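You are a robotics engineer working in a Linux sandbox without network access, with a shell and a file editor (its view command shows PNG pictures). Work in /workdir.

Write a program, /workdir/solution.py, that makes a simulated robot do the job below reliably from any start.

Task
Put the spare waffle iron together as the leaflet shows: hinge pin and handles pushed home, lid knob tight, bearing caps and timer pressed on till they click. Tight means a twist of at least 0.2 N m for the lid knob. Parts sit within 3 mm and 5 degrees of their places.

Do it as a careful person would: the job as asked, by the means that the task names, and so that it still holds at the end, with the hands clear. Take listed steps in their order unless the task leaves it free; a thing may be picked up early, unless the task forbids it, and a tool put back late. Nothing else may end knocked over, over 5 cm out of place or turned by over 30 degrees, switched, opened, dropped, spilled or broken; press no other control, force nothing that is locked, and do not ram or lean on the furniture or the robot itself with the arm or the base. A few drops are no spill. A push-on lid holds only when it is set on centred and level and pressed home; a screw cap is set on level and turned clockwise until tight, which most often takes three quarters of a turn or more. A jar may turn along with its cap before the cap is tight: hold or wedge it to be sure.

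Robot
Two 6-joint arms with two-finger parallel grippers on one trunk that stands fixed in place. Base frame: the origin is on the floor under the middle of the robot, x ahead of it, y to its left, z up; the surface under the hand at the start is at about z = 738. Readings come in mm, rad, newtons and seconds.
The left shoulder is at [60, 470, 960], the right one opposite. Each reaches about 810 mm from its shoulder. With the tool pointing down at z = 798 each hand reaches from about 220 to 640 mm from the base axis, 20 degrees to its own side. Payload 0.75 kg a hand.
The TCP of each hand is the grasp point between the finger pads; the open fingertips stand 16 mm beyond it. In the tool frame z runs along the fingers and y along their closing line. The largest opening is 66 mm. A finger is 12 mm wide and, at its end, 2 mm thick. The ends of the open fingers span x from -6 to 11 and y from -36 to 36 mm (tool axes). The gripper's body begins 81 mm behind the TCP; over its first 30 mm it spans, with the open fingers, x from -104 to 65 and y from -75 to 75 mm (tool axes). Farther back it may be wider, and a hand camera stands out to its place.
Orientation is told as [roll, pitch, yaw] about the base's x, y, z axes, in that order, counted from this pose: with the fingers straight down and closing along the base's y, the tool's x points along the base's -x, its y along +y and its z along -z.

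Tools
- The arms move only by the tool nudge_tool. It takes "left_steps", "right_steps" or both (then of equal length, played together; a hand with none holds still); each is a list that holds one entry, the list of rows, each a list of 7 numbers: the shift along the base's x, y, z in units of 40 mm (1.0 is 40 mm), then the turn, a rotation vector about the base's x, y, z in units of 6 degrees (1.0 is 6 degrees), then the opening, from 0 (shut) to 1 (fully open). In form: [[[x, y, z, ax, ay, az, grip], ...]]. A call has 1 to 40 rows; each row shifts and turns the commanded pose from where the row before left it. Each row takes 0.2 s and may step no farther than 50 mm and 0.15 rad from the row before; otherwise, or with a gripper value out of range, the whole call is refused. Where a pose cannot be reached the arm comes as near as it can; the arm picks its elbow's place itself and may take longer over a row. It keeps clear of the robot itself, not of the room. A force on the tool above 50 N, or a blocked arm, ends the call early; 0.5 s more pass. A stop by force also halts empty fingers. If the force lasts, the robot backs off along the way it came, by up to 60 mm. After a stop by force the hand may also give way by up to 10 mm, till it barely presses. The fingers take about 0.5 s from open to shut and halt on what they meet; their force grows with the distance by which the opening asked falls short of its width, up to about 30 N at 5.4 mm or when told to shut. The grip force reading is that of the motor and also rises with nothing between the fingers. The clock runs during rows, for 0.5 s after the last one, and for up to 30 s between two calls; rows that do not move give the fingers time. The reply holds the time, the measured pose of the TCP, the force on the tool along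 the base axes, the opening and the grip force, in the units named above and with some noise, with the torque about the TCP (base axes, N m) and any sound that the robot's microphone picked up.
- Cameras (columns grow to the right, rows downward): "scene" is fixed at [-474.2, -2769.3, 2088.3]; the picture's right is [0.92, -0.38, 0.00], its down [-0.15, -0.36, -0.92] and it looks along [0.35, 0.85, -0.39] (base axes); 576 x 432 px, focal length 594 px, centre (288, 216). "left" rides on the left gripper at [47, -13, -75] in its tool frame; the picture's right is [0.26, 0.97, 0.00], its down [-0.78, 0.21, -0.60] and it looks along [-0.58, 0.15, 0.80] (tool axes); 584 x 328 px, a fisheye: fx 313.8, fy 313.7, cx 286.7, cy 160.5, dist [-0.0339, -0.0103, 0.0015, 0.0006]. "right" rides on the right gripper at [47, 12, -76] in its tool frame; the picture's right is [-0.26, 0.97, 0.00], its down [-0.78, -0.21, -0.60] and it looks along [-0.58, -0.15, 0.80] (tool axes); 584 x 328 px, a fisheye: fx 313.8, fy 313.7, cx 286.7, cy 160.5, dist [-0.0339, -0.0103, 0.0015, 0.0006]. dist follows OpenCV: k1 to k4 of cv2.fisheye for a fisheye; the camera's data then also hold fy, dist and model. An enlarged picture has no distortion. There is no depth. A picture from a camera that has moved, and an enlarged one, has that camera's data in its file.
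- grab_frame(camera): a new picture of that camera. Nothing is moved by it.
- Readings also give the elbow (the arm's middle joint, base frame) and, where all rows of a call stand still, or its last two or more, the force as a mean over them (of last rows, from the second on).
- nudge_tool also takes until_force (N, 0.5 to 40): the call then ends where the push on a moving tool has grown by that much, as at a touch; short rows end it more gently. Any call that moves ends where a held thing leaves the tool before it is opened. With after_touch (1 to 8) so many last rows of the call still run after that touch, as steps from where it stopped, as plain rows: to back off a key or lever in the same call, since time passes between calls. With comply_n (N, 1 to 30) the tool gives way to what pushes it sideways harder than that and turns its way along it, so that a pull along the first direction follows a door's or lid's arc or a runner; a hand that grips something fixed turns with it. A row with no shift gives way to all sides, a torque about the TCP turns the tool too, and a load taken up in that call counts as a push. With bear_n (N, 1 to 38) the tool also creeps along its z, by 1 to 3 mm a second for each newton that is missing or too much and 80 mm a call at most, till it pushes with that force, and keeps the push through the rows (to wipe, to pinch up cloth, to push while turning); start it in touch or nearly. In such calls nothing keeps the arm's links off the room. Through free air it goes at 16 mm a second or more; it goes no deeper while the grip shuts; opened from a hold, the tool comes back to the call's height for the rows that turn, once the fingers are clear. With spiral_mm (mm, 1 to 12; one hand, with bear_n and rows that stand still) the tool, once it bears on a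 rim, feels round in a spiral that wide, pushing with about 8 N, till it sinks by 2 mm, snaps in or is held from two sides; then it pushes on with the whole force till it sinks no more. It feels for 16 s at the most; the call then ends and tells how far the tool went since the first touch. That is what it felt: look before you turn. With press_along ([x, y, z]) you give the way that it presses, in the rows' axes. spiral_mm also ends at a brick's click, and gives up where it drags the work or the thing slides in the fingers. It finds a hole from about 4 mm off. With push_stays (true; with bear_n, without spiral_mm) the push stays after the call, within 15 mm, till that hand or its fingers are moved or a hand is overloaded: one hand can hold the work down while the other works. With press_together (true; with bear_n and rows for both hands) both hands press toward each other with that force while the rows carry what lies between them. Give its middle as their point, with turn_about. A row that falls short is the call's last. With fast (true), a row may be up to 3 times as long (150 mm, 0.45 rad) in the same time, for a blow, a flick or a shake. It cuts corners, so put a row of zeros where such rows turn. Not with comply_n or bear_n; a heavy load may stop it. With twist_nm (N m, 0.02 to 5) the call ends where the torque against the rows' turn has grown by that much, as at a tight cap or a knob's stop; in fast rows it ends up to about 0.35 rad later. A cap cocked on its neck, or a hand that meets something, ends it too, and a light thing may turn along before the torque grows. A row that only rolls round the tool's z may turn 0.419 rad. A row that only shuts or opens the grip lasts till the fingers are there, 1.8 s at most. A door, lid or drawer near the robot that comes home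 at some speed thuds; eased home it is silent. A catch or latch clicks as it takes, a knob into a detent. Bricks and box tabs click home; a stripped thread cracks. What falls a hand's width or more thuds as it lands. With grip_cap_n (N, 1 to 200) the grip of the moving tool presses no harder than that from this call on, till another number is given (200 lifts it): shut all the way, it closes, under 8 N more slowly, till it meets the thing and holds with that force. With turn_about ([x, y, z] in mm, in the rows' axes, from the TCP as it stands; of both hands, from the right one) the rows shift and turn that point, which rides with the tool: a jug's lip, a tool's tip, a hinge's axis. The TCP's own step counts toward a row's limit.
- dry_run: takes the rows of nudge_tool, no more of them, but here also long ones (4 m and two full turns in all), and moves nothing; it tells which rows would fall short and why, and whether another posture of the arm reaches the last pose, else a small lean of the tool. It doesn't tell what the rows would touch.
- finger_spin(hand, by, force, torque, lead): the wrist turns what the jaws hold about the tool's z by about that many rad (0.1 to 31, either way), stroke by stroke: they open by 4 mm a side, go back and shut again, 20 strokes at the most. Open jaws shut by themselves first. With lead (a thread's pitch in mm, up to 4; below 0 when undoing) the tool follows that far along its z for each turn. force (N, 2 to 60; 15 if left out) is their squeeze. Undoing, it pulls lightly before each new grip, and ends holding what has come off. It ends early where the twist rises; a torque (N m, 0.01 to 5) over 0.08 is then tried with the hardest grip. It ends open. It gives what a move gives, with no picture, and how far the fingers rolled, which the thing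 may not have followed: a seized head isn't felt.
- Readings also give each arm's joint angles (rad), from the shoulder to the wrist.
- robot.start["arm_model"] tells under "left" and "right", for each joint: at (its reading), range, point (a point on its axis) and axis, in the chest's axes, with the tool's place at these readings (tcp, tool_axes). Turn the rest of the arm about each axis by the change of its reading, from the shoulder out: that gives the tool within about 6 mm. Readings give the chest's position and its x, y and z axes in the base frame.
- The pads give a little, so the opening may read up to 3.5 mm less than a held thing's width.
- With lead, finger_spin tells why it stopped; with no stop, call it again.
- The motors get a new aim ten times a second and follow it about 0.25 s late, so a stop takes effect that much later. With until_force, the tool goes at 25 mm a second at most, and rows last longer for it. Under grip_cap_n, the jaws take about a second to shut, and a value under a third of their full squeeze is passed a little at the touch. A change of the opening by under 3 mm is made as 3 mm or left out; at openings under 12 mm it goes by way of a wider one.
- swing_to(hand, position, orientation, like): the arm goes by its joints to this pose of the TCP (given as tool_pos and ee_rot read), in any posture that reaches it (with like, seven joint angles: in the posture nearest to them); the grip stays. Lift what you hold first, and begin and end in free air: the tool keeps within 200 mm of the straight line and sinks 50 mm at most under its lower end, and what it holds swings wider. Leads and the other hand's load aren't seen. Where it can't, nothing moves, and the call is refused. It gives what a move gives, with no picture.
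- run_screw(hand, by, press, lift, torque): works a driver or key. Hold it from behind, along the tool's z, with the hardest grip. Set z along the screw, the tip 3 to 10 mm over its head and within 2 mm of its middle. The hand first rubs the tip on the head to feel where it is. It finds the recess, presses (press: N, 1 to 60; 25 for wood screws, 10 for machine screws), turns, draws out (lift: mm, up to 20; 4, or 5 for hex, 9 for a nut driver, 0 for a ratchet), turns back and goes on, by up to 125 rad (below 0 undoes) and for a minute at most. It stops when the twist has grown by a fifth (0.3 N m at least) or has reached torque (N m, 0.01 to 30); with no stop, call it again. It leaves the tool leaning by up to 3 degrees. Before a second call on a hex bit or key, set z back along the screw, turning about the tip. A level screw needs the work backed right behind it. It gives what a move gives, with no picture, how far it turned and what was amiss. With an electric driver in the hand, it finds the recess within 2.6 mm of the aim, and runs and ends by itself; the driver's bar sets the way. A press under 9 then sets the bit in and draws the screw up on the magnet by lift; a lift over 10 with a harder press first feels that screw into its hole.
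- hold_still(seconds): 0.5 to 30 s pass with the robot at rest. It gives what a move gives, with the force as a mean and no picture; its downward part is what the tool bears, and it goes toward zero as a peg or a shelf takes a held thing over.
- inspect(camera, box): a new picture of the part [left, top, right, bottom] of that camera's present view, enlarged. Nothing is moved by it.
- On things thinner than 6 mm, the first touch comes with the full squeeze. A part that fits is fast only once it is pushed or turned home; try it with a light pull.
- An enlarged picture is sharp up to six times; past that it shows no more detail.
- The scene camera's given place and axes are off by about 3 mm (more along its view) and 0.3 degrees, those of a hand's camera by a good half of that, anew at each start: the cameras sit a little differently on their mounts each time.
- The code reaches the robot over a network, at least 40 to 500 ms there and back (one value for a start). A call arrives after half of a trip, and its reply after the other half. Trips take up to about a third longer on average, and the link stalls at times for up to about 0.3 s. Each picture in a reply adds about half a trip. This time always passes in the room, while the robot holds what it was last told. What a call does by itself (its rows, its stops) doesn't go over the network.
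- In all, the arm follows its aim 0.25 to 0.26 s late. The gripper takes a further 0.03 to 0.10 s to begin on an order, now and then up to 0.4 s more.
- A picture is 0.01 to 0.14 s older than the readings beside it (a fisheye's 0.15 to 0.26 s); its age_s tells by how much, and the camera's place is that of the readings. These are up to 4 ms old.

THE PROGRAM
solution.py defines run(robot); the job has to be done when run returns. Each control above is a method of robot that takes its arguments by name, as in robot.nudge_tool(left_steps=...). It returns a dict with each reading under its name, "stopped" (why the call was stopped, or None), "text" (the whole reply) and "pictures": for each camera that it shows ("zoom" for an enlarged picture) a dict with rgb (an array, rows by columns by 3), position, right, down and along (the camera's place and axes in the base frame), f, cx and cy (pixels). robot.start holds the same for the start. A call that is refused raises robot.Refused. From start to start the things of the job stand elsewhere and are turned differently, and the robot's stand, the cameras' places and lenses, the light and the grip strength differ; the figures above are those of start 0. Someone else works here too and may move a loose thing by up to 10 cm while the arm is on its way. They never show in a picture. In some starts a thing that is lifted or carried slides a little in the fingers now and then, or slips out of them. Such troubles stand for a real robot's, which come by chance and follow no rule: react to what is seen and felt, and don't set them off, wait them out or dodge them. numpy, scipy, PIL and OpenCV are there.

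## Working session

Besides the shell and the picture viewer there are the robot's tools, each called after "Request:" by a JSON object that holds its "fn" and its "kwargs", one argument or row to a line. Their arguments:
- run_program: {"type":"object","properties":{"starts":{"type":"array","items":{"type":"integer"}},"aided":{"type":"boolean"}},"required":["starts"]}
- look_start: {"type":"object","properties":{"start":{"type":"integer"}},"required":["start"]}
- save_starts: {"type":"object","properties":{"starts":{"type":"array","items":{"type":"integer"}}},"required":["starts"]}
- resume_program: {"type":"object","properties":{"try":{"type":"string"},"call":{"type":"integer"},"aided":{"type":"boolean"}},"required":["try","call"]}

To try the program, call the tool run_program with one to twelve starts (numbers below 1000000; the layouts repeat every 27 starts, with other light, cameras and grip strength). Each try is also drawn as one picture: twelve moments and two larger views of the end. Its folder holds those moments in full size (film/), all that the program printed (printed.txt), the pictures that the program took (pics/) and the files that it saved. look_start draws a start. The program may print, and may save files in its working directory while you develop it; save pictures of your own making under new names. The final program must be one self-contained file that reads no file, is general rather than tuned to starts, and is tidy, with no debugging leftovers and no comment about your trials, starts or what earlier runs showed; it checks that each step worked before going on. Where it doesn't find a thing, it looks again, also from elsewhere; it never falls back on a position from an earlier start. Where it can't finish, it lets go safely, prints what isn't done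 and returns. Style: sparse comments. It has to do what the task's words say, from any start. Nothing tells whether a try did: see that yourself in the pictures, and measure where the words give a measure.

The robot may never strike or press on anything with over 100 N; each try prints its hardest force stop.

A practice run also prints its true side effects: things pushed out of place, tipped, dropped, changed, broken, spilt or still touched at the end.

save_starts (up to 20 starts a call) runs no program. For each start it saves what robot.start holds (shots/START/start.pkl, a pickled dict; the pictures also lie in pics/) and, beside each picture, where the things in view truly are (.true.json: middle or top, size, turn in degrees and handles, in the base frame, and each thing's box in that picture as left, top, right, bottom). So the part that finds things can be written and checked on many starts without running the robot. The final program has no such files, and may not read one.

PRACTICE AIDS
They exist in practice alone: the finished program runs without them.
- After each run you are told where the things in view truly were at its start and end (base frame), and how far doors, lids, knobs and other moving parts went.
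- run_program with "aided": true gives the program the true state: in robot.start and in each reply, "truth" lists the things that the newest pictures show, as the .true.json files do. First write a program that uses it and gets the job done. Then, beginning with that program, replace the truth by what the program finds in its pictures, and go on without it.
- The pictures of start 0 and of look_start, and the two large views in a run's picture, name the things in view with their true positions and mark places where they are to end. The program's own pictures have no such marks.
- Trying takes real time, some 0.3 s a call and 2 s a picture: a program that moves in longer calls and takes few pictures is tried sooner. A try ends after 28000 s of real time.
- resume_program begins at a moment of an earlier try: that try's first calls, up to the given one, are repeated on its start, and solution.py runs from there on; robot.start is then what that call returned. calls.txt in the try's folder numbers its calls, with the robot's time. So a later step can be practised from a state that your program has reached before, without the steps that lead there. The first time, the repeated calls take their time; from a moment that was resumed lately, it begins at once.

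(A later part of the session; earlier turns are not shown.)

```bash
cd /workdir && cat src/j_hands.py src/f_arm.py
```

```text
# ---------------------------------------------------------------- taking hold and putting down

PAD, TIP = vec(3, 0, 9), vec(3.4, 0, 16)
EASE, STRENGTH = 10.0, 10.5


class Grip:
    """A pose of the tool in a part's axes; slant: the part turns so far as the fingers shut."""

    def __init__(self, point, closing, approach, width, cost, play=8.0, slant=0.0, sway=1.0):
        R = np.array([np.cross(closing, approach), closing, approach]).T
        self.shut = pose(point - R @ PAD, R)
        self.T = pose(point - rz(slant) @ R @ PAD, rz(slant) @ R)
        self.width, self.cost, self.slant, self.sway = width, cost, slant, sway
        self.opening, self.gap = min(66.0, width + 2 * play), 0.0 if play else 3.0


def grips_at(point, closing, width, cost=0.0, lean=50, **how):
    closing = unit(closing)
    return [Grip(vec(*point), k * closing, rot(closing * a) @ -EZ, width, cost, **how)
            for a in np.arange(-lean, min(lean + 1, 180), 10) * DEG for k in BOTH]


def pokes_at(point, way):
    """Poses in which the shut fingers meet an upright face with the corner of their tips."""
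    found = []
    for lean in (20, 30, 40, 50):
        for k in BOTH:
            closing, approach = k * np.cross(way, EZ), np.sin(lean * DEG) * way - np.cos(lean * DEG) * EZ
            R = np.array([np.cross(closing, approach), closing, approach]).T
            corner = TIP + 5 * np.sign(R[:, 0] @ way) * EX
            found.append(Grip(point + R @ (PAD - corner), closing, approach, 0, abs(lean - 40) / 40, play=0))
    return found


def presses_on(point, closing, opening, lean=20):
    """Poses in which the tips of the parted fingers stand on a level face."""
    return [Grip(vec(*point) + g.T[:3, :3] @ (PAD - TIP), g.T[:3, 1], g.T[:3, 2], opening, 2 * (1 + g.T[2, 2]), play=0)
            for g in grips_at(point, closing, opening, lean=lean)]


def around(step):
    return [vec(np.cos(a), np.sin(a), 0) for a in np.arange(0, 360, step) * DEG]


def every_grip(kind):
    if kind is PAN:
        return [g for k in BOTH for g in
                grips_at((0, k * 88.5, 24), EY, 3) + grips_at((k * 99, 0, 11.5), EX, 2, 0.3)
                + grips_at((k * 99, 25, 11.5), EX, 2, 0.6) + grips_at((k * 99, -25, 11.5), EX, 2, 0.6)]
    if kind is HOUSING:
        return [g for u in around(15) if u[0] > 0.6 and abs(u[1]) > 0.3
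                for g in grips_at(92.2 * u + 15 * EZ, u, 5.5, 0.5 * abs(u[1]), 20, sway=4)]
    if kind is EARED:
        return [g for u in around(10) if abs(u[0]) > 0.3 for g in grips_at(84 * u + 26 * EZ, u, 6, play=6, sway=1.5)]
    if kind is BOSSED:
        return [g for u in around(15)[:12] for g in grips_at((0, 0, 26), u, 22, play=10)]
    if kind is LID:
        return grips_at((48, 0, 43), EY, 22.6, lean=30)
    if kind is BLOCK:
        return grips_at((0, 0, 27), EY, 38, lean=180) + grips_at((0, 0, 23), EX, 24, 0.25, 180)
    if kind is CAP:
        return grips_at((0, 0, 22), EY, 49, lean=180, play=7) + grips_at((0, 0, 33), EX, 31, 0.8, 180)
    if kind is PIN:
        return grips_at((0, -32, 11), EX, 20, lean=180)
    if kind is KNOB:
        return [g for u in around(30)[:6] for g in grips_at((0, 0, 14), u, 30, lean=180)]
    if kind is TIMER:
        return grips_at((0, 0, 13), EY, 36, lean=180) + grips_at((0, 0, 13), EX, 48, 0.3, 180, play=7)
    return grips_at((10, 0, 11), EY, 24, lean=180)


def spin_grips():
    """Grips on the knob that put its axis on that of the wrist."""
    return [Grip(12.5 * EZ + 2.6 * np.cross(u, -EZ), u, -EZ, 30, 0) for u in around(30)]


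def askew_grips(kind):
    """Rough grips on a long part that is too far off to be met squarely."""
    if kind not in (HANDLE, PIN):
        return []
    point, closing, width = ((0, 0, 11), EY, 24) if kind is HANDLE else ((0, -30, 11), EX, 20)
    return [g for slant in (-35, -20, 20, 35)
            for g in grips_at(point, closing, width, 0.5 + abs(slant) / 40, play=21, slant=slant * DEG, sway=4)]


class Hands(Finder):
    def effort(self, arm, q, weight):
        return weight_torques(arm.hand, q)[1] + torques(arm.hand, q, -EZ * weight)[1]

    def stance(self, arm, T, weight=0.0):
        """How awkward a pose of the tool is; infinite if it is out of reach."""
        q = arm.joints(T) if T[2, 2] < -0.1 else None
        if q is None:
            return np.inf
        return (0.7 * np.arccos(max(-1.0, min(1.0, -T[2, 2]))) + 0.2 * abs(q[3]) + 0.08 * abs(q[5])
                + 1.5 * max(0, 0.95 - q[2]) + 2 * max(0, 0.55 - q[4])
                + 0.6 * max(0, self.effort(arm, q, weight) - STRENGTH))

    def worst_stance(self, arm, poses):
        """The worst stance on a way; infinite also if the wrist would have to turn past its stop."""
        worst = max(self.stance(arm, T) for T in poses)
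        if worst < np.inf and np.any(np.abs(np.diff([arm.joints(T)[5] for T in poses])) > 2.5):
            return np.inf
        return worst

    def choose(self, arms, part, grips, places, way=45 * EZ):
        """The handiest (cost, arm, grip, place) to bring a part to one of the (cost, pose) places, or None."""
        rooms, best = {}, (np.inf,)

        def free(arm, grip, at, without=None):
            if (arm, without) not in rooms:
                rooms[arm, without] = Room(self, arm, False, without)
            return rooms[arm, without].clearance(arm.joints(at), grip.opening) > 1.0

        picks = []
        for arm in arms:
            for grip in grips:
                T = part.pose() @ grip.T
                cost = grip.cost + self.stance(arm, T, part.kind.weight)
                if cost < np.inf and arm.joints(T @ pose(-55 * EZ)) is not None:
                    picks.append((cost, arm, grip))
        for first, arm, grip in sorted(picks, key=lambda p: p[0]):
            if first >= best[0] or not free(arm, grip, part.pose() @ grip.T):
                continue
            ends = []
            for extra, place in places:
                if first + extra < best[0]:
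                    T = place @ grip.shut
                    cost = first + extra + max(self.stance(arm, B, part.kind.weight) for B in (T, shifted(T, way)))
                    ends.append((cost, place))
            for cost, place in sorted(ends, key=lambda e: e[0])[:6]:
                if cost < best[0] and free(arm, grip, place @ grip.shut, part):
                    best = cost, arm, grip, place
        return best if len(best) > 1 else None

    def handiest(self, arms, part, grips, poses=()):
        """The best (arm, grip) for a part that is to pass through the given poses."""
        rooms = {arm: Room(self, arm, partner=False) for arm in arms}
        rated = [(g.cost + self.worst_stance(arm, [T @ g.T for T in (part.pose(), *poses)]), arm, g)
                 for arm in arms for g in grips]
        for cost, arm, grip in sorted(rated, key=lambda r: r[0]):
            T = part.pose() @ grip.T
            if cost < np.inf and arm.joints(T @ pose(-55 * EZ)) is not None:
                if rooms[arm].clearance(arm.joints(T @ pose(-grip.gap * EZ)), grip.opening) > 0.5:
                    return arm, grip
        raise Trouble(f"no hand gets at the {part.kind.name}")

    def make_way(self, arm, T):
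        """Brings the tool to T, with the other arm out of the way if need be."""
        try:
            if Room(self, arm).from_partner(arm.joints(T)) < 18:
                raise Trouble("the other hand is there")
            self.travel(arm, T)
        except Trouble:
            self.rest(self.other(arm))
            self.travel(arm, T)

    def sight(self, arm, part):
        """Measures a part that lies before the hand, and what is around it; returns how far it has moved."""
        view, was = self.picture(arm), part.pose()
        if part.fitted:
            self.unsettle()
            self.measure_work(view)
        else:
            loosen = lambda much: part.loosen(lying(part.local, 2.5 * much, 2.5 * much))
            loosen(1)
            if not self.search(view, [part], loosen):
                raise self.lose(part)
            self.measure_all(view, part)
        return gap(was, part.pose())[0]

    def reach_for(self, arm, part, grip):
        at = lambda back: part.pose() @ grip.T @ pose(-back * EZ)
        self.make_way(arm, at(55))
        if self.sight(arm, part) > 18:
            raise Trouble(f"the {part.kind.name} has moved")
        arm.grip = grip.opening / 66
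        self.glide(arm, at(30), 6)
        self.settle(arm, lambda: at(26), 1.5, 3)
        self.glide(arm, at(5), 6)
        arm.touching = part
        self.advance(arm, lambda: at(0), at(0)[:3, 2], 4.0, near=1.0)

    def grasp(self, arm, part, grip):
        self.set_grip(arm, 0)
        arm.hold, arm.slipped = grip, False
        if not arm.has_hold() or arm.width > grip.width + 4:
            self.draw_back(arm, grip.opening)
            raise Trouble(f"the fingers missed the {part.kind.name}")
        off = inv(part.pose() @ grip.T @ pose(PAD)) @ arm.pose() @ pose(PAD)
        off = pose(off[:3, 3] * (1, 0, 1), ry(rotvec(off[:3, :3])[1]))
        part.put(arm, pose(PAD) @ inv(grip.shut @ pose(PAD) @ off), np.zeros((6, 6)))
        arm.held = part
        self.doubt_hold(arm, grip.sway)

    def doubt_hold(self, arm, much):
        part = arm.held
        part.loosen(seen_from(inv(part.local) @ pose(PAD), spread(0.8, 0.25, 0.8, 0.8, 1.5, 0.6) * much ** 2))

    def laid_like(self, part, local):
        """Where a part lies on the table, given that it rests on the same face as at local."""
        lies = inv(self.table.pose()) @ part.pose()
        return pose((*lies[:2, 3], local[2, 3]), rz(yaw_of(lies @ inv(local))) @ local[:3, :3])

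    def slide_nearer(self, arm):
        """Slides the held part over the table to where the shoulder lifts it with ease."""
        T, things, weight = arm.pose(), Room(self, arm).things, arm.held.kind.weight
        P = apply(T, np.vstack([self.load_of(arm), hand_points(arm.width)]))
        apart, inward = min(12, nearest(things, P, 20).min() - 1), unit((shoulder(arm.hand) - T[:3, 3]) * (1, 1, 0))
        found = [(max(self.effort(arm, arm.q, weight), EASE), 0 * EZ)]
        for angle in np.arange(-60, 61, 15) * DEG:
            for far in range(10, 200, 10):
                shift = far * rz(angle) @ inward
                q = arm.joints(shifted(T, shift), 0.15)
                if q is None or nearest(things, P + shift, 20).min() < apart:
                    break
                found.append((max(self.effort(arm, q, weight), EASE) + far / 500, shift))
        shift = min(found, key=lambda f: f[0])[1]
        if any(shift):
            self.glide(arm, shifted(T, shift), 5)

    def lift(self, arm, height=30):
        part = arm.held
        if part.pose()[2, 3] < self.table.pose()[2, 3] + 8 and self.effort(arm, arm.q, part.kind.weight) > EASE:
            self.slide_nearer(arm)
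        if gap(self.table.pose() @ part.rested, part.pose())[0] < 130:
            part.rested = self.laid_like(part, part.rested)
        arm.borne, arm.borne_at, arm.touching = part.kind.weight, apply(part.local, part.kind.centre), None
        self.glide(arm, self.raised(arm, arm.pose(), height), 6)

    def measure_held(self, view, arm):
        if not arm.has_hold():
            raise Trouble(f"the {arm.held.kind.name} slipped out")
        return self.search(view, [arm.held], lambda much: self.doubt_hold(arm, much))

    def take(self, arm, part, grip):
        self.reach_for(arm, part, grip)
        if part.parent is self.table:
            part.rested = part.local
        self.grasp(arm, part, grip)
        self.lift(arm)
        self.doubt_hold(arm, grip.sway)
        self.measure_held(self.picture(arm), arm)

    def advance(self, arm, goal, way, most, firm=0.0, near=0.5, step=4.0):
        """Moves along way till goal() is near and holds against firm newtons, or pushing with most is in vain.

        Returns how far off the goal still is.
        """
        off = lambda: goal()[:3, 3] - arm.pose()[:3, 3]
        force, was, trim, clicks, soft = 0.0, 0.0, np.zeros(3), self.clicks, arm.softness(way)
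        for _ in range(45):
            before = off() @ way
            if before < near and (was >= firm or before < -4):
                break
            lead = np.clip(before + 0.3, 0.5, 2.0 if force > 1.5 else step)
            path = self.line(arm, arm.pose(), shifted(goal(), (lead - before) * way + trim), 2.0)
            if path is None:
                break
            path += [path[-1]] * int(abs(force - was) / 3)
            push = np.outer(np.linspace(was, force, len(path) + 1)[1:], way)
            if not self.send({arm: arm.rows(path, push) + arm.still(1)}):
                self.get_in_step(arm)
                was = 0.0
                break
            was, gain = force, before - off() @ way
            self.advanced(arm, goal, way, force)
            aside = off() - (off() @ way) * way
            trim = 0.85 * trim + 0.6 * unit(aside) * max(0, np.linalg.norm(aside) - 0.4)
            trim *= min(1, 2.5 / (np.linalg.norm(trim) + 1e-9))
            stalled = gain < 0.35 * lead
            if self.clicks > clicks or stalled and force >= most:
                break
            if stalled or off() @ way < near:
                force = min(most, force + min(2.0, 2.5 / soft) + 0.35 * force)
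            else:
                force = max(0, force - max(0, gain - lead) / soft)
        arm.pushing, arm.eased = was * way, arm.joints(shifted(goal(), -(off() @ way) * way), 0.0)
        return off() @ way

    def advanced(self, arm, goal, way, force):
        pass

    def relax(self, *arms):
        """Stops pushing, and stays where the tool is."""
        count = 1 + int(max(np.linalg.norm(arm.pushing) for arm in arms) / 4)
        fading, plans = np.linspace(1, 0, count + 1)[1:], {}
        for arm in arms:
            arm.side[1:3] = 0
            arm.last = arm.q if arm.eased is None else (arm.q + arm.eased) / 2
            plans[arm] = arm.rows([arm.last] * count, np.outer(fading, arm.pushing)) + arm.still(1)
            arm.pushing = np.zeros(3)
        self.send(plans)

    def let_go(self, arm, base, local, cov):
        part = arm.held
        arm.borne = 0.0
        self.relax(arm)
        part.put(base, local, cov)
        arm.held = None
        self.draw_back(arm, arm.hold.opening)

    def draw_back(self, arm, opening):
        self.set_grip(arm, opening)
        self.glide(arm, arm.pose() @ pose(-30 * EZ), 5)
        arm.touching, arm.grip = None, 1.0
        self.glide(arm, arm.pose() @ pose(-25 * EZ), 8)

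    def set_down(self, arm, local):
        """Puts the held part on the table and measures where it lies."""
        part = arm.held
        at = lambda up: shifted(self.table.pose() @ local, up * EZ) @ inv(part.local)
        self.make_way(arm, at(30))
        self.doubt_hold(arm, 1.5)
        self.measure_held(self.picture(arm), arm)
        self.glide(arm, at(8), 6)
        arm.touching = self.table
        self.advance(arm, lambda: at(0), -EZ, 6.0, 2.0)
        local = self.laid_like(part, local)
        self.let_go(arm, self.table, local, lying(local, 2.0, 2.0))
        self.sight(arm, part)


# ---------------------------------------------------------------- the arms

DRAG, DRAG_BY_LOAD = vec(0.1, 0.27, 0.1, 0.14, 0.15, 0.14) * DEG, vec(0, 0.06, 0.06, 0, 0, 0) * DEG
GIVE = vec(0.88, 0.23, 0.23, 0.85, 0.9, 3.0) * DEG
SAG = vec(0, 0.65, 0.6, 0, 0, 0)
Q_MID = vec(0.5, 0.3, 1.5, 0, 1.2, 0)
DRIFT = spread(0.45, 0.45, 0.45, 0.08, 0.08, 0.08)
FINGER = np.array([(-1.6, 0, 16), (8.5, 0, 16), (8.5, 1.3, 16), (-1.6, 1.3, 16), (18, 5, -34), (18, 25, -34),
                   (-29, 7, -60), (-29, 25, -60), (18, 7, -60), (18, 25, -60)])
KNUCKLE = np.array([(21 + 11 * np.cos(a), y, 11 * np.sin(a) - 46) for a in np.arange(12) * np.pi / 6 for y in (5, 26)]
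                   + [(x, y, -66) for x in (-28, 24) for y in (6, 30)])


def corners(x, y, z):
    return np.array([(a, b, c) for a in x for b in y for c in z], float)


def crust(points, step):
    """Points all over the convex hull of some corners."""
    found = []
    for a, b, c in points[ConvexHull(points).simplices]:
        n = int(1.5 * np.linalg.norm([b - a, c - a, c - b], axis=1).max() / step) + 1
        i, j = np.nonzero(np.add.outer(np.arange(n + 1), np.arange(n + 1)) <= n)
        found.append(a + np.outer(i / n, b - a) + np.outer(j / n, c - a))
    return thinned(np.vstack(found), step)


JAW = [FINGER, KNUCKLE, corners((-26, 22), (5, 40), (-95, -64))]
PALM = [corners((-30, 25), pm(63), (-102, -74)), corners(pm(28), pm(32), (-220, -100)),
        corners((-112, -58), pm(22), (-137, -92)), corners((-60, -28), pm(20), (-137, -105)),
        corners((25, 66), pm(26), (-102, -64))]
JAW_POINTS = np.vstack([crust(FINGER, 3.0)[crust(FINGER, 3.0)[:, 2] > -15]] + [crust(P, 9.0) for P in JAW])
PALM_POINTS = np.vstack([crust(P, 18.0) for P in PALM])
JAW_SOLIDS, PALM_SOLIDS = [hull(P) for P in JAW], [hull(P) for P in PALM]


def hand_points(width):
    jaw = JAW_POINTS + EY * width / 2
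    return np.vstack([jaw, jaw * (1, -1, 1), PALM_POINTS])


def hand_shape(width):
    s = Shape(1)
    for body in PALM_SOLIDS:
        s.solid(body)
    for body in JAW_SOLIDS:
        for k in BOTH:
            s.solid(Convex(body.n * (1, k, 1), body.d + body.n[:, 1] * width / 2))
    return s


def finger_edges(width):
    s = Shape(1.5)
    for k in BOTH:
        back, front, outer, heel, brow = [(x, k * (y + width / 2), z) for x, y, z in (
            (-1.62, -0.13, 16), (8.45, -0.13, 16), (8.45, 1.14, 16), (-23.5, 5.94, -45), (15.65, 18.96, -22))]
        s.line(front, back, (0, -k, 0), EZ, weight=3)
        s.line(back, heel, (0, -k, 0), (-1, 0, 0.15))
        s.line(outer, brow, (0, k, 0.4), (1, 0, 0.25))
    return s.done()


def read_pose(reply, hand):
    roll, pitch, yaw = reply[hand + "_ee_rot"]
    return pose(reply[hand + "_tool_pos"], rz(yaw) @ ry(pitch) @ rx(roll) @ DOWN)


class Arm:
    """One arm: where its tool truly is, and the rows that bring it somewhere in spite of play and sag."""

    def __init__(self, hand, start, belief):
        self.hand, self.belief = hand, belief
        self.errors = np.zeros(36)
        deviation = np.r_[vec(1.5, 0.6, 0.6, 3.5, 2.5, 4) * DEG, np.full(6, 0.25 * DEG),
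                          vec(0, 0.03, 0.08, 0.3, 0.3, 0) * DEG, 5, 5, 5, np.full(3, 0.35 * DEG),
                          0.8, 0.8, 0.8, np.full(3, 0.1 * DEG), np.sqrt(np.diag(DRIFT))]
        belief.add(self, np.diag(deviation ** 2))
        self.held = self.hold = self.touching = self.eased = self.watched = self.q = None
        self.borne, self.borne_at, self.slipped = 0.0, np.zeros(3), False
        self.grip, self.bias, self.side, self.pushing = 1.0, np.zeros(6), np.zeros(6), np.zeros(3)
        self.note(start)
        self.lose_track()
        self.given_mount = inv(read_pose(start, hand)) @ Camera(start["pictures"][hand]).T
        self.lens = Camera(start["pictures"][hand])
        self.eye = Body(belief, self, self.given_mount, spread(1.8, 1.8, 1.8, 0.17, 0.17, 0.17))
        self.fingers = Body(belief, self, np.eye(4), np.zeros((6, 6)))

    def note(self, reply):
        q = np.delete(np.array(reply[self.hand + "_joint angles"], float), 2)
        finer = joints_for(self.hand, read_pose(reply, self.hand))
        if finer is not None and np.abs(finer - q).max() < 0.004:
            q = finer
        if self.q is not None:
            far, turned = gap(forward(self.hand, q), forward(self.hand, self.q))
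            kept = np.exp(-far / 200 - turned / 1.5)
            self.errors[30:] *= kept
            self.belief.fade(slice(self.at.stop - 6, self.at.stop), kept, (1 - kept ** 2) * DRIFT)
        self.q = self.last = q
        self.width = reply[self.hand + "_gripper_width"]
        self.force = np.array(reply.get(self.hand + "_mean force", reply[self.hand + "_contact_force"]))

    def has_hold(self):
        return not self.slipped and self.width > max(self.hold.width - 6, 0.4 * self.hold.width)

    def load(self, q):
        return weight_torques(self.hand, q) + torques(self.hand, q, -EZ * self.borne, self.borne_at)

    def _offsets(self, q):
        e = self.errors
        return e[:6] + e[6:12] * (q - Q_MID) + e[12:18] * self.load(q)

    def _ends(self):
        S = pose(shoulder(self.hand))
        return S @ screw(self.errors[18:24]) @ inv(S), screw(self.errors[24:30] + self.errors[30:])

    def pose(self, q=None):
        q = self.q if q is None else q
        base, tool = self._ends()
        return base @ forward(self.hand, q + self._offsets(q)) @ tool

    def joints(self, T, margin=0.05):
        """The readings at which the tool truly is at T, or None."""
        base, tool = self._ends()
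        q = joints_for(self.hand, inv(base) @ T @ inv(tool))
        if q is None:
            return None
        q = q - self._offsets(q - self.errors[:6])
        inside = np.all(q > Q_LOW + margin) and np.all(q < Q_HIGH - margin)
        return q if inside and q[2] > 0.3 + margin and q[4] > 0.15 + margin else None

    def slopes(self):
        axes, points, T = arm_axes(self.hand, self.q + self._offsets(self.q))
        J = np.vstack([(np.cross(axes, T[:3, 3] - points) @ T[:3, :3]).T, (axes @ T[:3, :3]).T])
        G = np.zeros((6, len(self.belief.P)))
        G[:, self.at] = np.hstack([J, J * (self.q - Q_MID), J * self.load(self.q),
                                   adjoint(inv(T) @ pose(shoulder(self.hand))), np.eye(6), np.eye(6)])
        return G

    def shift(self, dx):
        self.errors = self.errors + dx

    def sag(self, q):
        return GIVE * (self.load(q) - (1 - SAG) * weight_torques(self.hand, q))

    def drag(self, q):
        """How far friction lets each joint trail its aim."""
        return DRAG + DRAG_BY_LOAD * np.abs(self.load(q))

    def softness(self, way):
        """How far the tool gives along a direction, in mm for each newton."""
        return 1000 * GIVE @ torques(self.hand, self.q, way) ** 2

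    def rows(self, path, push=None):
        """Rows for a list of joint readings; push is a force that the tool is to exert at the end."""
        rows, self.eased = [], None
        for k, q in enumerate(path):
            drag = self.drag(q)
            self.side = np.clip(self.side + (q - self.last) / (0.04 * DEG + 0.1 * drag), -1, 1)
            self.aim = q - self.sag(q) - self.bias + self.side * drag
            if push is not None:
                self.aim = self.aim + GIVE * torques(self.hand, q, push[k])
            rows += self.rows_to(forward(self.hand, self.aim))
            self.last = q
        return rows

    def rows_to(self, T):
        shift = T[:3, 3] - self.command[:3, 3]
        turn = rotvec(T[:3, :3] @ self.command[:3, :3].T)
        n = int(max(np.linalg.norm(shift) / 48, np.linalg.norm(turn) / 0.145)) + 1
        self.command = T
        return [[*map(float, shift / 40 / n), *map(float, turn / (6 * DEG) / n), self.grip]] * n

    def still(self, count):
        return [[0.0] * 6 + [self.grip]] * count

    def learn(self):
        """After a move through free air: correct the sag by where the joints came to rest."""
        off, drag = self.q - self.aim - self.sag(self.q) - self.bias, self.drag(self.q)
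        sliding = np.abs(self.side) > 0.9
        beyond = off - np.clip(off, -drag, drag)
        self.bias += np.where(sliding, 0.5 * (off + self.side * drag + beyond), beyond)
        self.side = np.clip(-(self.q - self.aim - self.sag(self.q) - self.bias) / drag, -1, 1)

    def lose_track(self):
        """After a stop or a seeking move the robot's own aim lies about where the arm is."""
        self.side[:] = 0
        self.aim = self.q - self.sag(self.q) - self.bias
        self.command, self.in_step = forward(self.hand, self.aim), False

    def limbs(self, q=None):
        elbow, wrist, _ = arm_points(self.hand, self.q if q is None else q)
        return np.vstack([np.linspace(shoulder(self.hand), elbow, 6)[2:], np.linspace(elbow, wrist, 9)[1:]])

    def mask(self, view):
        covered = np.zeros(view.free.shape, np.uint8)
        back = inv(self.eye.local)
        for k in BOTH:
            for piece in (FINGER, KNUCKLE):
                P = apply(back, (piece + EY * self.width / 2) * (1, k, 1))
                P = P[P[:, 2] > 1]
                rim = P[ConvexHull(P[:, :2] / P[:, 2:]).vertices]
                rim = np.concatenate([np.linspace(rim[i - 1], rim[i], 8) for i in range(len(rim))])
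                cv2.fillPoly(covered, [np.clip(view.cam.pixels(rim), -9000, 9000).round().astype(np.int32)], 1)
        grow = 2 * int(1.5 + view.cam.f[0] / 300) + 1
        view.free = (cv2.dilate(covered, np.ones((grow, grow))) == 0) & (view.rgb.max(2) > 0)
```

```bash
cd /workdir && cat src/m_job.py
```

```text
# ---------------------------------------------------------------- the leaflet's steps

ORDER = (PAN, BLOCK, BLOCK, HOUSING, CAP, CAP, HANDLE, EARED, BOSSED, LID, PIN, KNOB, TIMER, HANDLE)
ROLL, TIGHT, TIGHT_AT_LEAST = 2.6, 0.5, 0.36
CAP_PRESSES = presses_on((0, 0, 36.2), EY, 26) + presses_on((0, 0, 36.2), EX, 16)
TIMER_PRESSES = presses_on((0, 0, 19.5), EX, 30)
PIN_PRESSES = presses_on((0, -28, 20), EX, 14)


class Job(Fitter):
    done = tries = 0

    def steps(self):
        frame, housing, lid = self.frame, self.housing, self.lid
        handle = lambda base, z: Seat(HANDLE, base, flat(221, 0, z), 66, -EX, (-37, 0, 10))
        return [(self.fit_pan, Seat(PAN, frame, flat(0, 0, 18), 5)),
                *[(self.fit_block, Seat(BLOCK, frame, flat(x, 0, 92), 12)) for x in (-150, 150)],
                (self.fit_housing, Seat(HOUSING, frame, flat(0, 0, 106), 12)),
                *[(self.fit_clip, Seat(CAP, frame, flat(x, 0, 104), 28, short=4)) for x in (-150, 150)],
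                (self.fit_handle, handle(housing, 10)),
                (self.fit_eared, Seat(EARED, housing, flat(0, 0, 4), 22, short=5)),
                (self.fit_bossed, Seat(BOSSED, housing, flat(0, 0, 23), 6)),
                (self.fit_lid, Seat(LID, housing, flat(0, 0, 30), 15, mouth=(-116, 0, -8))),
                (self.fit_pin, Seat(PIN, housing, flat(-116, -13, 30), 60, EY, (0, 45, 10))),
                (self.fit_knob, Seat(KNOB, lid, flat(0, 0, 35), 15.6, short=5)),
                (self.fit_clip, Seat(TIMER, lid, flat(57.75, 0, 36), 10, short=3.5)),
                (self.fit_handle, handle(lid, 12))]

    def plug_in(self, seat, arms, grips=None):
        self.install(seat, arms, lambda arm: self.enter(arm, seat) and self.slide_in(arm, seat), grips)

    def lay_on(self, seat, arms, within):
        def go_in(arm):
            self.advance(arm, lambda: seat.tool(), -EZ, 5.0, 2.0, step=3.0)
            self.true_up(arm, seat, within)
            return seat.out() < 4
        self.install(seat, arms, go_in)

    def insist(self, seat, *limits):
        if not seat.holds(*limits):
            seat.part.fitted = False
            raise Trouble(f"the {seat.kind.name} does not sit in its place")

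    def fit_pan(self, seat):
        self.lay_on(seat, [self.right], 1.2)
        self.insist(seat, 1.5, 2.4, 3)

    def fit_block(self, seat):
        self.plug_in(seat, self.arms[::-1])
        self.insist(seat, 2.5)

    def carry_together(self, goals, step):
        """Moves the housing, which both hands hold, through some poses."""
        part, now, poses = self.housing, self.housing.pose(), []
        for A, B in zip([now] + goals, goals):
            far, turned = gap(A, B)
            n = int(max(far, 300 * turned) / step) + 1
            poses += [blend(A, B, (k + 1) / n) for k in range(n)]
        paths = {arm: [arm.joints(T @ inv(now) @ arm.pose(), 0.0) for T in poses] for arm in self.arms}
        if any(q is None for path in paths.values() for q in path):
            raise Trouble("the hands do not reach with the housing")
        pivot, tang = (apply(inv(now) @ arm.pose(), PAD) for arm in self.arms)
        free = self.send({arm: arm.rows(path) + arm.still(2) for arm, path in paths.items()})
        for arm in self.arms:
            if free and arm.touching is None:
                arm.learn()
        turn = np.cross(unit(tang - pivot), unit(apply(inv(part.pose()) @ self.right.pose(), PAD) - pivot))
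        part.local = part.local @ pose(pivot) @ pose(R=rot(turn)) @ pose(-pivot)

    def study_housing(self, much=1.0):
        part = self.housing
        if not all(arm.has_hold() for arm in self.arms):
            raise Trouble("the housing slipped out")
        part.loosen(seen_from(pose((-116, 0, 40)), spread(0.8, 0.5, 0.8, 1.0, 0.3, 0.3) * much ** 2))
        for arm in self.arms:
            view = self.picture(arm)
            self.search(view, [part], lambda k: part.loosen(spread(1, 0.5, 1, 1, 0.3, 0.3) * k * k))
            self.measure_work(view)

    def lower_housing(self, seat):
        for k in range(4):
            for out in (24, 17, 15):
                self.study_housing()
                self.carry_together([seat.pose(out)], 4)
            for arm in self.arms:
                arm.touching = self.frame
            for out in (12, 9, 6, 3, 0, -2):
                sway = [shifted(seat.pose(out + 2), 0.8 * k * seat.across(a)) for a in range(7) if k and out > 3]
                self.carry_together(sway + [seat.pose(out)], 2)
            self.unsettle()
            self.study_housing()
            self.report(seat)
            if seat.out() < 2.5:
                return
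            self.carry_together([seat.pose(24)], 4)
            for arm in self.arms:
                arm.touching = None
        raise Trouble("the housing does not go in")

    def release_housing(self, base, local):
        for arm in self.arms:
            arm.borne, arm.held = 0.0, None
        self.relax(*self.arms)
        for arm in self.arms:
            arm.grip = arm.hold.opening / 66
        self.send({arm: arm.still(4) for arm in self.arms})
        self.housing.put(base, local, spread(2, 2, 2, 2, 1, 1))
        for arm in self.arms:
            self.draw_back(arm, arm.hold.opening)

    def fit_housing(self, seat):
        if self.housing.fitted:
            return self.review(seat)
        self.stage_housing()
        part, was = self.housing, self.housing.pose()
        base, local = part.parent, part.local
        poses = [shifted(was, (seat.pose(50) - was)[2, 3] * EZ), seat.pose(52)]
        passed = [blend(*poses, t) for t in np.linspace(0, 1, 6)] + [seat.pose()]
        for arm, grips in ((self.left, grips_at((-116, 0, 40), EY, 55, play=5.5)),
                           (self.right, grips_at((232, 0, 22), EY, 14.6, play=10))):
            arm.hold = self.handiest([arm], part, grips, passed)[1]
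            self.reach_for(arm, part, arm.hold)
        for arm in self.arms:
            arm.grip = 0.0
        self.send({arm: arm.still(5) for arm in self.arms})
        part.put(self.left, inv(self.left.pose()) @ part.pose(), spread(1, 1, 0.5, 1, 0.3, 0.5))
        for arm, share in zip(self.arms, (0.65, 0.35)):
            arm.held, arm.borne, arm.borne_at, arm.touching = part, share * HOUSING.weight, PAD, None
        way_back = [was]
        try:
            self.carry_together([shifted(part.pose(), 25 * EZ)], 5)
            self.study_housing(2)
            self.carry_together(poses, 11)
            way_back = [poses[1], poses[0], shifted(was, 10 * EZ), was]
            self.lower_housing(seat)
        except Trouble:
            self.carry_together(way_back, 8)
            self.release_housing(base, local)
            raise
        part.fitted = True
        self.release_housing(self.frame, seat.local)
        self.review(seat)
        self.insist(seat, 2.5)

    def fit_clip(self, seat):
        clicks = self.clicks
        self.plug_in(seat, self.arms[::-1])
        self.insist(seat, 6.5)
        self.press(seat, CAP_PRESSES if seat.kind is CAP else TIMER_PRESSES, 38.0)
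        if self.clicks == clicks:
            self.review(seat)
            self.insist(seat, 4, 2.5, 5)
            if self.tries < 2 or not seat.holds(1.0):
                raise Trouble(f"the {seat.kind.name} has not clicked")

    def push_home(self, seat, face):
        for _ in range(2):
            if seat.out() > 1.0:
                self.poke(self.right, seat, face)
        if not seat.holds(1.8, 4, 45):
            raise Trouble(f"the {seat.kind.name} is not home")

    def fit_handle(self, seat):
        go_in = lambda arm: self.enter(arm, seat) and (self.slide_in(arm, seat, 2) or seat.out() < 25)
        self.install(seat, [self.right], go_in, [g for g in every_grip(HANDLE) if g.T[0, 0] > 0])
        self.push_home(seat, vec(37, 0, 12))

    def fit_eared(self, seat):
        def go_in(arm):
            self.advance(arm, lambda: seat.tool(seat.short), -EZ, 4.0, step=3.5)
            self.study(arm, seat, 2.0)
            self.report(seat)
            return seat.holds(seat.short + 3, 4, 6)
        self.install(seat, self.arms, go_in)
        self.insist(seat, 2.0, 2.8, 3.5)

    def fit_bossed(self, seat):
        self.lay_on(seat, self.arms, 1.0)
        self.insist(seat, 1.8, 2.5, 2.5)

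    def fit_lid(self, seat):
        """The lid goes over the grid's stud first, then its knuckle is swayed in between the lugs."""
        x, y = apply(inv(self.housing.pose()), self.of_kind(BOSSED)[0].pose()[:3, 3])[:2]
        stud = Seat(LID, self.housing, flat(x, y, 30, y / 116), 25, mouth=seat.mouth, short=19)
        stud.part = self.lid

        def go_in(arm):
            if not self.enter(arm, stud):
                return False
            self.play(arm, [stud.pose(19 - k / 4) @ flat(0, 0, 0, 2.5 * DEG * np.sin(k * np.pi / 4))
                            @ inv(self.lid.local) for k in range(1, 37)])
            self.study(arm, seat, 2.0)
            self.report(seat)
            if apply(inv(seat.pose()) @ self.lid.pose(), (-116, 0, 0))[2] > 15:
                return False
            self.advance(arm, lambda: seat.tool(), -EZ, 6.0, 2.0, step=3.0)
            self.true_up(arm, seat, 0.9, (48, 0, 0))
            return seat.out() < 3
        self.install(stud, [self.right], go_in, [g for g in every_grip(LID) if g.T[0, 0] > 0])
        self.report(seat)
        self.insist(seat, 2.0, 4.0, 3)

    def fit_pin(self, seat):
        self.plug_in(seat, [self.right], [g for g in every_grip(PIN) if g.T[1, 0] < 0])
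        self.push_home(seat, vec(0, -45, 10))
        for _ in range(2):
            if abs(seat.part.pose()[2, 0]) > 2.5 * DEG:
                self.press(seat, PIN_PRESSES, 2.0)
                self.review(seat)

    def roll(self, arm, q, start, end, step=0.14, **how):
        """Turns the wrist alone; the other joints stay at q."""
        self.get_in_step(arm)
        angles = np.linspace(start, end, int(abs(end - start) / step) + 2)[1:]
        return self.send({arm: arm.rows([np.r_[q[:5], a] for a in angles]) + arm.still(2)}, **how)

    def stroke(self, arm, seat, sense):
        """Grips the knob and turns it once as far as the wrist goes; True if it has become tight."""
        self.set_grip(arm, 44)
        self.roll(arm, arm.q, arm.q[5], -sense * ROLL)
        axis = lambda: apply(seat.pose(), (0, 0, 14)) + seat.aside()
        self.settle(arm, lambda: pose(axis() + PAD[2] * EZ, rz(yaw_of(arm.pose() @ pose(R=DOWN))) @ DOWN), 0.7, 3)
        q = arm.q
        self.set_grip(arm, 0)
        if arm.width < 22:
            raise Trouble("the fingers missed the lid knob")
        if self.roll(arm, q, q[5], sense * ROLL, **({"twist_nm": 0.25} if sense > 0 else {})):
            return False
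        twists = [0.0]
        for aim in np.arange(arm.q[5], min(arm.q[5] + 0.8, ROLL + 0.35), 3 * DEG):
            self.roll(arm, q, aim, aim + 3 * DEG, 0.03)
            twists.append(abs(self.reply[arm.hand + "_moment"][2]))
            if min(twists[-2:]) > TIGHT:
                break
        self.roll(arm, q, arm.q[5], arm.q[5])
        return np.mean(twists[-3:]) > TIGHT_AT_LEAST

    def turn_knob(self, seat, senses):
        """Makes strokes till the knob is tight; False if they run out first."""
        arm, knob, tight = self.right, seat.part, False
        _, grip = self.handiest([arm], knob, spin_grips())
        self.reach_for(arm, knob, grip)
        self.watch(self.left, knob.centre())
        for sense in senses:
            tight = self.stroke(arm, seat, sense)
            self.unsettle(0.5)
            knob.loosen(spread(0.5, 0.5, 1.5, 1, 1, 0.1))
            for view in self.pictures([self.left], knob.centre(), 200):
                self.measure_work(view)
            self.report(seat)
            if tight:
                break
        self.draw_back(arm, 46)
        self.review(seat)
        return tight

    def fit_knob(self, seat):
        if not seat.part.fitted:
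            stud = apply(inv(self.lid.pose()), self.of_kind(BOSSED)[0].pose()[:3, 3])
            seat.local = flat(*np.clip(stud[:2], -0.8, 0.8), 35)
            self.plug_in(seat, [self.right], spin_grips())
            self.insist(seat, 9)
        if not self.turn_knob(seat, [1] * 9):
            raise Trouble("the lid knob does not get tight")
        if not seat.holds(2.0):
            self.turn_knob(seat, [-1] * 3)
            raise Trouble("the lid knob binds before it is down")

    def centre_lid(self, seat):
        """The lid can swing a little on its pin, and the knob's twist takes it along."""
        arm, stem = self.right, vec(165, 0, 22)
        for _ in range(4):
            _, grip = self.handiest([arm], self.lid, grips_at(stem, EY, 14.2, play=9))
            self.make_way(arm, self.lid.pose() @ grip.T @ pose(-55 * EZ))
            self.unsettle()
            for view in self.pictures(self.arms[::-1], apply(self.lid.pose(), stem), 300):
                self.measure_work(view)
            self.report(seat)
            if abs(seat.aside(stem) @ seat.pose()[:3, 1]) < 1.5:
                return
            self.reach_for(arm, self.lid, grip)
            self.set_grip(arm, 0)
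            aside = lambda: apply(inv(seat.pose() @ grip.T) @ arm.pose(), PAD)[1] * arm.pose()[:3, 1]
            goal = shifted(arm.pose(), -aside())
            self.advance(arm, lambda: goal, -unit(aside()), 3.0, near=0.2, step=1.5)
            self.relax(arm)
            self.lid.put(self.housing, seat.local, spread(0.7, 1.0, 0.3, 0.2, 0.2, 0.5))
            self.draw_back(arm, grip.opening)
        if not seat.holds(2.0, 2.0, 1.0):
            raise Trouble("the lid does not lie square on the housing")

    def free_hands(self):
        for arm in self.arms:
            part = arm.held
            if part is not None and not arm.has_hold():
                arm.held, arm.borne = None, 0.0
                part.put(self.table, self.laid_like(part, UPRIGHT), np.zeros((6, 6)))
                self.lose(part)
            if arm.held is None and arm.touching is not None:
                self.relax(arm)
                self.draw_back(arm, arm.width + 16)
        for arm in self.arms:
            if arm.held is not None:
                self.put_back(arm)
            arm.grip = 1.0

    def attempt(self, action, most):
        for self.tries in range(most):
            try:
                if self.tries:
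                    self.free_hands()
                if self.tries and self.frame.fitted:
                    self.find_work()
                if self.lost:
                    self.survey()
                return action()
            except (Trouble, self.robot.Refused, np.linalg.LinAlgError) as trouble:
                self.troubled(trouble)
                if self.tries == most - 1:
                    raise

    def troubled(self, trouble):
        pass

    def do_step(self, step, seat):
        if seat.part is None or not seat.part.fitted:
            hand = min(SIDE, key=lambda hand: outreach(hand, seat.pose()))
            seat.part = min((p for p in self.of_kind(seat.kind) if not p.fitted), key=lambda p: outreach(hand, p.pose()))
        step(seat)

    def recheck(self, step, seat):
        """Does a step again if its part has worked loose since."""
        if seat.part.fitted:
            self.look_over(min(self.arms, key=lambda arm: outreach(arm.hand, seat.pose())), seat.part)
            seat.part.loosen(spread(*0.3 + 1.5 * np.abs(seat.local_way), 1, 1, 1))
            self.review(seat)
        if not (seat.part.fitted and seat.holds(1.3, 3, 4)):
            self.do_step(step, seat)

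    def assemble(self, steps):
        self.frame.fitted = True
        for step, seat in steps:
            self.attempt(lambda: self.do_step(step, seat), 5)
            self.done += 1

    def check_over(self, steps):
        self.attempt(lambda: self.centre_lid(next(seat for _, seat in steps if seat.kind is LID)), 3)
        for step, seat in steps:
            if seat.kind in (HANDLE, PIN) or self.pops and seat.kind in (CAP, TIMER):
                self.attempt(lambda: self.recheck(step, seat), 3)

    def work(self):
        for arm in self.arms:
            self.rest(arm)
        for arm in self.arms:
            self.calibrate_mount(arm)
        self.survey()
        self.plan_table()
        self.attempt(self.prepare, 8)
        steps = self.steps()
        self.assemble(steps)
        self.check_over(steps)

    def stand_back(self):
        for action in (self.free_hands, self.free_hands, lambda: self.rest(self.left), lambda: self.rest(self.right)):
            try:
                action()
            except (Trouble, self.robot.Refused) as trouble:
                print(f"While clearing the hands: {trouble}.")


def run(robot):
    job = Job(robot)
    try:
        job.work()
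        print("The waffle iron is assembled.")
    except (Trouble, robot.Refused, np.linalg.LinAlgError) as trouble:
        print(f"Stopped: {trouble}. Not done: {', '.join(k.name for k in ORDER[job.done:]) or 'the last check'}.")
    finally:
        job.stand_back()
```

```bash
cd /workdir && cat src/k_table.py
```

```text
# ---------------------------------------------------------------- making room, and drawing the frame within reach

WORK_X, WORK_Y = 345, -130
CELL = 5.0
BACKS = {HANDLE: presses_on((0, 0, 23), EX, 34, 50), PIN: presses_on((0, -28, 23), EY, 16, 50)}


class Workplace(Hands):
    def plan_table(self):
        """The table reaches at least as far as the parts on it; the frame is to come to its near edge."""
        self.frame, self.housing, self.lid = (self.of_kind(kind)[0] for kind in (FRAME, HOUSING, LID))
        self.axes = flat(*self.frame.local[:2, 3], 0, yaw_of(self.frame.local))
        P = apply(inv(self.axes), np.vstack([apply(p.local, p.kind.coarse) for p in self.parts]))[:, :2]
        self.low, self.high, self.staged = P.min(0), P.max(0), np.eye(4)
        y = min(0, max(self.low[1] + 106, apply(inv(self.axes), (WORK_X, WORK_Y, 0))[1]))
        for work_y in WORK_Y - np.arange(0, 81, 20):
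            x = (work_y - apply(self.axes, (0, y, 0))[1]) / self.axes[1, 0]
            self.lay_lanes(0, 0, x, y)
            if self.housing_places():
                break
        self.under_handles = apply(self.axes @ flat(x, y, 0), crust(corners((170, 262), pm(38), (0, 10)), 8.0))

    def lay_lanes(self, x0, y0, x, y):
        self.stops = [vec(x0, y), vec(x, y)]
        self.lanes = [(vec(x0 - 170, y - 105), vec(x0 + 170, max(y, y0) + 105)),
                      (vec(min(x, x0) - 170, y - 105), vec(max(x, x0) + 170, y + 105))]

    def footprint(self, kind, local):
        return thinned(apply(inv(self.axes) @ local, kind.coarse)[:, :2], 8.0)

    def from_lanes(self, P):
        return np.min([np.linalg.norm(P - np.clip(P, low, high), axis=-1) for low, high in self.lanes]
                      + [np.full(P.shape[:-1], 999.0)], axis=0)

    def covers(self, part, points):
        P = apply(part.pose(), part.kind.coarse)
        return cKDTree(points[:, :2]).query(P[:, :2])[0].min() < 20

    def in_lane(self, part):
        return (self.from_lanes(self.footprint(part.kind, part.local)).min() < 14
                or part.kind in SMALL and part.kind is not BLOCK and self.covers(part, self.under_handles))

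    def spots(self, part, rests, apart, ignore=(), also=()):
        """Free poses on the table for a part, each with the room that it has to spare."""
        origin = self.low - 320
        grid = np.moveaxis(np.indices(((self.high + 320 - origin) / CELL).astype(int)), 0, -1) * CELL + origin
        cells = lambda P: tuple(np.clip(np.round((P - origin) / CELL).astype(int), 0, np.array(grid.shape[:2]) - 1).T)
        empty = np.ones(grid.shape[:2], np.uint8)
        taken = [apply(p.pose(), p.kind.skin) for p in self.parts if p is not part and p not in ignore]
        if part.kind in SMALL and part.kind is not BLOCK:
            taken.append(self.under_handles)
        for P in taken + [self.leaflet, *also]:
            empty[cells(apply(inv(self.axes), P)[:, :2])] = 0
        room = np.minimum(cv2.distanceTransform(empty, cv2.DIST_L2, 5) * CELL - apart, self.from_lanes(grid) - 22)
        on_table = np.minimum(grid - self.low, self.high - grid).min(-1) - 12
        middles = grid[::2, ::2][on_table[::2, ::2] > 0]
        found = []
        for rest in rests:
            P = apply(rest, part.kind.coarse)
            spare = np.full(len(middles), 99.0)
            for field, points in ((room, P), (on_table, P[P[:, 2] < 12])):
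                for p in thinned(points[:, :2], 8.0 if part.kind in SMALL else 16.0):
                    spare = np.minimum(spare, field[cells(middles + p)])
            found += [(s, self.axes @ shifted(rest, (*m, 0))) for s, m in zip(spare, middles) if s > 0]
        return found

    def draw_nearer(self, part):
        """Drags a part that lies crosswise and far off towards the shoulder, with the fingertips on its back."""
        arm, grip = self.handiest(self.arms, part, BACKS[part.kind])
        inward = unit((shoulder(arm.hand) - part.centre()) * (1, 1, 0))
        others = np.vstack([apply(p.pose(), p.kind.coarse) for p in self.parts if p is not part])
        far = 0
        while (far < outreach(arm.hand, part.pose()) - 520 and not self.covers(part, others - inward * (far + 5))
               and arm.joints(shifted(part.pose() @ grip.T, inward * (far + 5))) is not None):
            far += 5
        self.reach_for(arm, part, grip)
        self.advance(arm, lambda: part.pose() @ grip.T, -EZ, 5.0, 3.0)
        start = arm.pose()
        self.play(arm, [shifted(start, inward * d) for d in range(0, far + 1, 5)], -4 * EZ)
        local = shifted(part.local, (arm.pose() - start)[:3, 3] * (1, 1, 0))
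        part.put(self.table, local, lying(local, 6, 6))
        self.relax(arm)
        self.draw_back(arm, grip.opening)
        self.sight(arm, part)

    def shift_to(self, part, arms, places):
        """Brings a part to the best of some (cost, pose on the table)."""
        places = sorted(places, key=lambda p: p[0])
        sides = [[p for p in places if k * (p[1][1, 3] - WORK_Y) > 0] for k in BOTH]
        places = [(cost, self.table.pose() @ T) for side in sides for cost, T in side[:12] + side[12:400:12]]
        grips = every_grip(part.kind) + askew_grips(part.kind)
        plan = self.choose(arms, part, grips, places)
        for _ in range(3):
            if plan is None and places and part.kind in BACKS:
                self.draw_nearer(part)
                plan = self.choose(arms, part, grips, places)
        if plan is None:
            raise Trouble(f"no way to move the {part.kind.name}")
        _, arm, grip, place = plan
        self.take(arm, part, grip)
        self.set_down(arm, inv(self.table.pose()) @ place)

    def parking_places(self, part, also=()):
        """Upright poses for a small part where the hand that is to fit it reaches it well."""
        rests = [flat(0, 0, 0, a * DEG) for a in (range(0, 360, 30) if part.kind.turns else (0,))]
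        at_left = lambda T: apply(inv(self.axes), T[:3, 3])[0] < self.stops[1][0] - 170
        either = part.kind in (BLOCK, CAP) and not any(
            p.fitted or at_left(p.pose()) for p in self.of_kind(part.kind) if p is not part)
        places = []
        for spare, T in self.spots(part, rests, 24, also=also):
            out = (T[:3, 3] - shoulder("left" if either and at_left(T) else "right"))[:2]
            far = np.linalg.norm(out)
            across = abs(unit(out) @ T[:2, 0 if part.kind is PIN else 1]) if part.kind.turns else 0
            cost = max(0, far - 490) / 100 * (1 + across) + max(0, 290 - far) / 40 + max(spare / 40, (8 - spare) / 8)
            places += [(cost, B) for B in ([T] if part.kind.turns else alike(part.kind, T)[::4])]
        return places

    def park(self, part, also=()):
        self.shift_to(part, self.arms, self.parking_places(part, also))

    def put_back(self, arm):
        """Lays the held part down where it came from, or else at the nearest free place."""
        part = arm.held
        if arm.touching is not None:
            self.relax(arm)
            self.lift(arm)
        rests = [flat(0, 0, 0, a * DEG) for a in range(0, 360, 20)]
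        rate = lambda T: (gap(T, part.rested)[0] / 300
                          + self.stance(arm, self.table.pose() @ T @ inv(part.local), part.kind.weight))
        for k in range(4):
            places = sorted((T for _, T in self.spots(part, rests, 25)[::7]), key=rate) if k else [part.rested]
            try:
                return self.set_down(arm, places[min(10 * k * k - 10 * k, len(places) - 1)])
            except Trouble:
                if arm.held is None or not arm.has_hold() or k == 3:
                    raise

    def loose_small(self):
        return [p for p in self.parts if p.kind in SMALL and p.parent is self.table]

    def clear_spot(self, part, local):
        wanted = apply(local, part.kind.skin)
        for p in self.loose_small():
            if self.covers(p, wanted):
                self.park(p, [wanted])

    def housing_places(self):
        """Both hands reach the housing if its long stem lies at the frame's front left corner."""
        corner = self.axes @ flat(*self.stops[-1] + (-190, -105), 0)
        rests = [flat(0, 0, 0, -a * DEG) for a in (10, 17, 24, 31, 38)]
        return [(np.linalg.norm(apply(T, (250, 0, 0)) - corner[:3, 3]) / 25 + abs(yaw_of(inv(corner) @ T) + 0.42) * 2, T)
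                for _, T in self.spots(self.housing, rests, 16, self.loose_small())]

    def stage_housing(self):
        if self.housing.parent is not self.table or gap(self.housing.local, self.staged)[0] < 20:
            return
        places = self.housing_places()
        if not places:
            raise Trouble("no room for the housing")
        best = min(places, key=lambda p: p[0])
        self.clear_spot(self.housing, best[1])
        self.shift_to(self.housing, [self.left], [best])
        self.staged = self.housing.local

    def move_lid_aside(self):
        rest = flat(0, 0, 0, yaw_of(inv(self.axes) @ self.lid.local))
        places = [(np.linalg.norm(T[:3, 3] - self.lid.local[:3, 3]) / 100, T)
                  for _, T in self.spots(self.lid, [rest], 14, self.loose_small())]
        if not places:
            raise Trouble("no room for the lid")
        best = min(places, key=lambda p: p[0])
        self.clear_spot(self.lid, best[1])
        self.shift_to(self.lid, [self.right], [best])

    def prepare(self):
        """Clears a lane, and brings the frame through it to where both hands reach all of it."""
        x, y = apply(inv(self.axes), self.frame.local[:3, 3])[:2]
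        self.lay_lanes(x, y, *self.stops[1])
        if self.in_lane(self.lid):
            self.move_lid_aside()
        self.stage_housing()
        while waiting := [p for p in self.loose_small() if self.in_lane(p)]:
            self.park(min(waiting, key=lambda p: p.local[1, 3]))
        if self.lost:
            raise Trouble(f"the {self.lost[0].kind.name} has been moved")
        self.bring_frame()

    def frame_offset(self, stop):
        return apply(self.axes, (*stop, 0)) - self.frame.local[:3, 3]

    def drag_frame(self, arm, stop, press):
        frame, kept, start = self.frame, arm.bias.copy(), arm.pose()
        way = unit(self.frame_offset(stop))
        for _ in range(12):
            left = self.frame_offset(stop)
            if left @ way < 6:
                break
            was = arm.pose()[:3, 3]
            goal = pose((*(was + unit(left) * min(35, np.linalg.norm(left)))[:2], start[2, 3]), start[:3, :3])
            path = self.line(arm, arm.pose(), goal, 4.0)
            if path is None:
                break
            push = (3 + 0.25 * press) * way - press * EZ
            free = self.send({arm: arm.rows(path, np.linspace(arm.pushing, push, len(path))) + arm.still(2)})
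            arm.pushing = push
            self.advanced(arm, lambda: goal, way, 8)
            if free:
                off = arm.q - path[-1]
                arm.bias += 0.5 * off
            frame.local = shifted(frame.local, (arm.pose()[:3, 3] - was) * (1, 1, 0))
            frame.loosen(lying(frame.local, 5, 2.5))
            if not free or not self.measure(self.picture(arm), frame):
                frame.loosen(lying(frame.local, 12, 4))
                break
        arm.bias = kept
        self.relax(arm)

    def pull_frame(self):
        """Hooks the fingertips behind the fence, and draws the frame to the table's near edge."""
        arm, frame, stop = self.right, self.frame, self.stops[0]
        grips = [Grip(vec(0, -84 - 7 * np.sin(a), 18 + 7 * np.cos(a) + 5.5 * np.sin(a)), k * EX, rx(a) @ -EZ, 34, 0)
                 for a in np.arange(0, 41, 5) * DEG for k in BOTH]
        grips = [g for g in grips if g.T[1, 0] < 0]
        _, grip = self.handiest([arm], frame, grips, [shifted(frame.pose(), self.frame_offset(stop))])
        self.reach_for(arm, frame, grip)
        self.advance(arm, lambda: frame.pose() @ grip.T, -EZ, 10.0, 6.0)
        self.drag_frame(arm, stop, 12)
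        self.glide(arm, shifted(arm.pose(), 15 * EZ), 5)
        self.draw_back(arm, grip.opening)
        self.sight(arm, frame)

    def slide_frame(self):
        """Draws the frame sideways by one of its posts."""
        offset = self.frame_offset(self.stops[1])
        arm = self.left if offset[1] > 0 else self.right
        x = -150 * SIDE[arm.hand]
        grips = grips_at((x, 0, 72), EY, 56, lean=70, play=5) + grips_at((x, 0, 80), EX, 30, 0.3, 70)
        _, grip = self.handiest([arm], self.frame, grips, [shifted(self.frame.pose(), offset)])
        self.reach_for(arm, self.frame, grip)
        self.set_grip(arm, 0)
        self.drag_frame(arm, self.stops[1], 0)
        self.draw_back(arm, grip.opening)
        self.sight(arm, self.frame)

    def bring_frame(self):
        for _ in range(3):
            if self.frame_offset(self.stops[0]) @ self.axes[:3, 1] < -15:
                self.pull_frame()
        for _ in range(3):
            if abs(self.frame_offset(self.stops[1]) @ self.axes[:3, 0]) > 15:
                self.slide_frame()
        self.lanes = []
```

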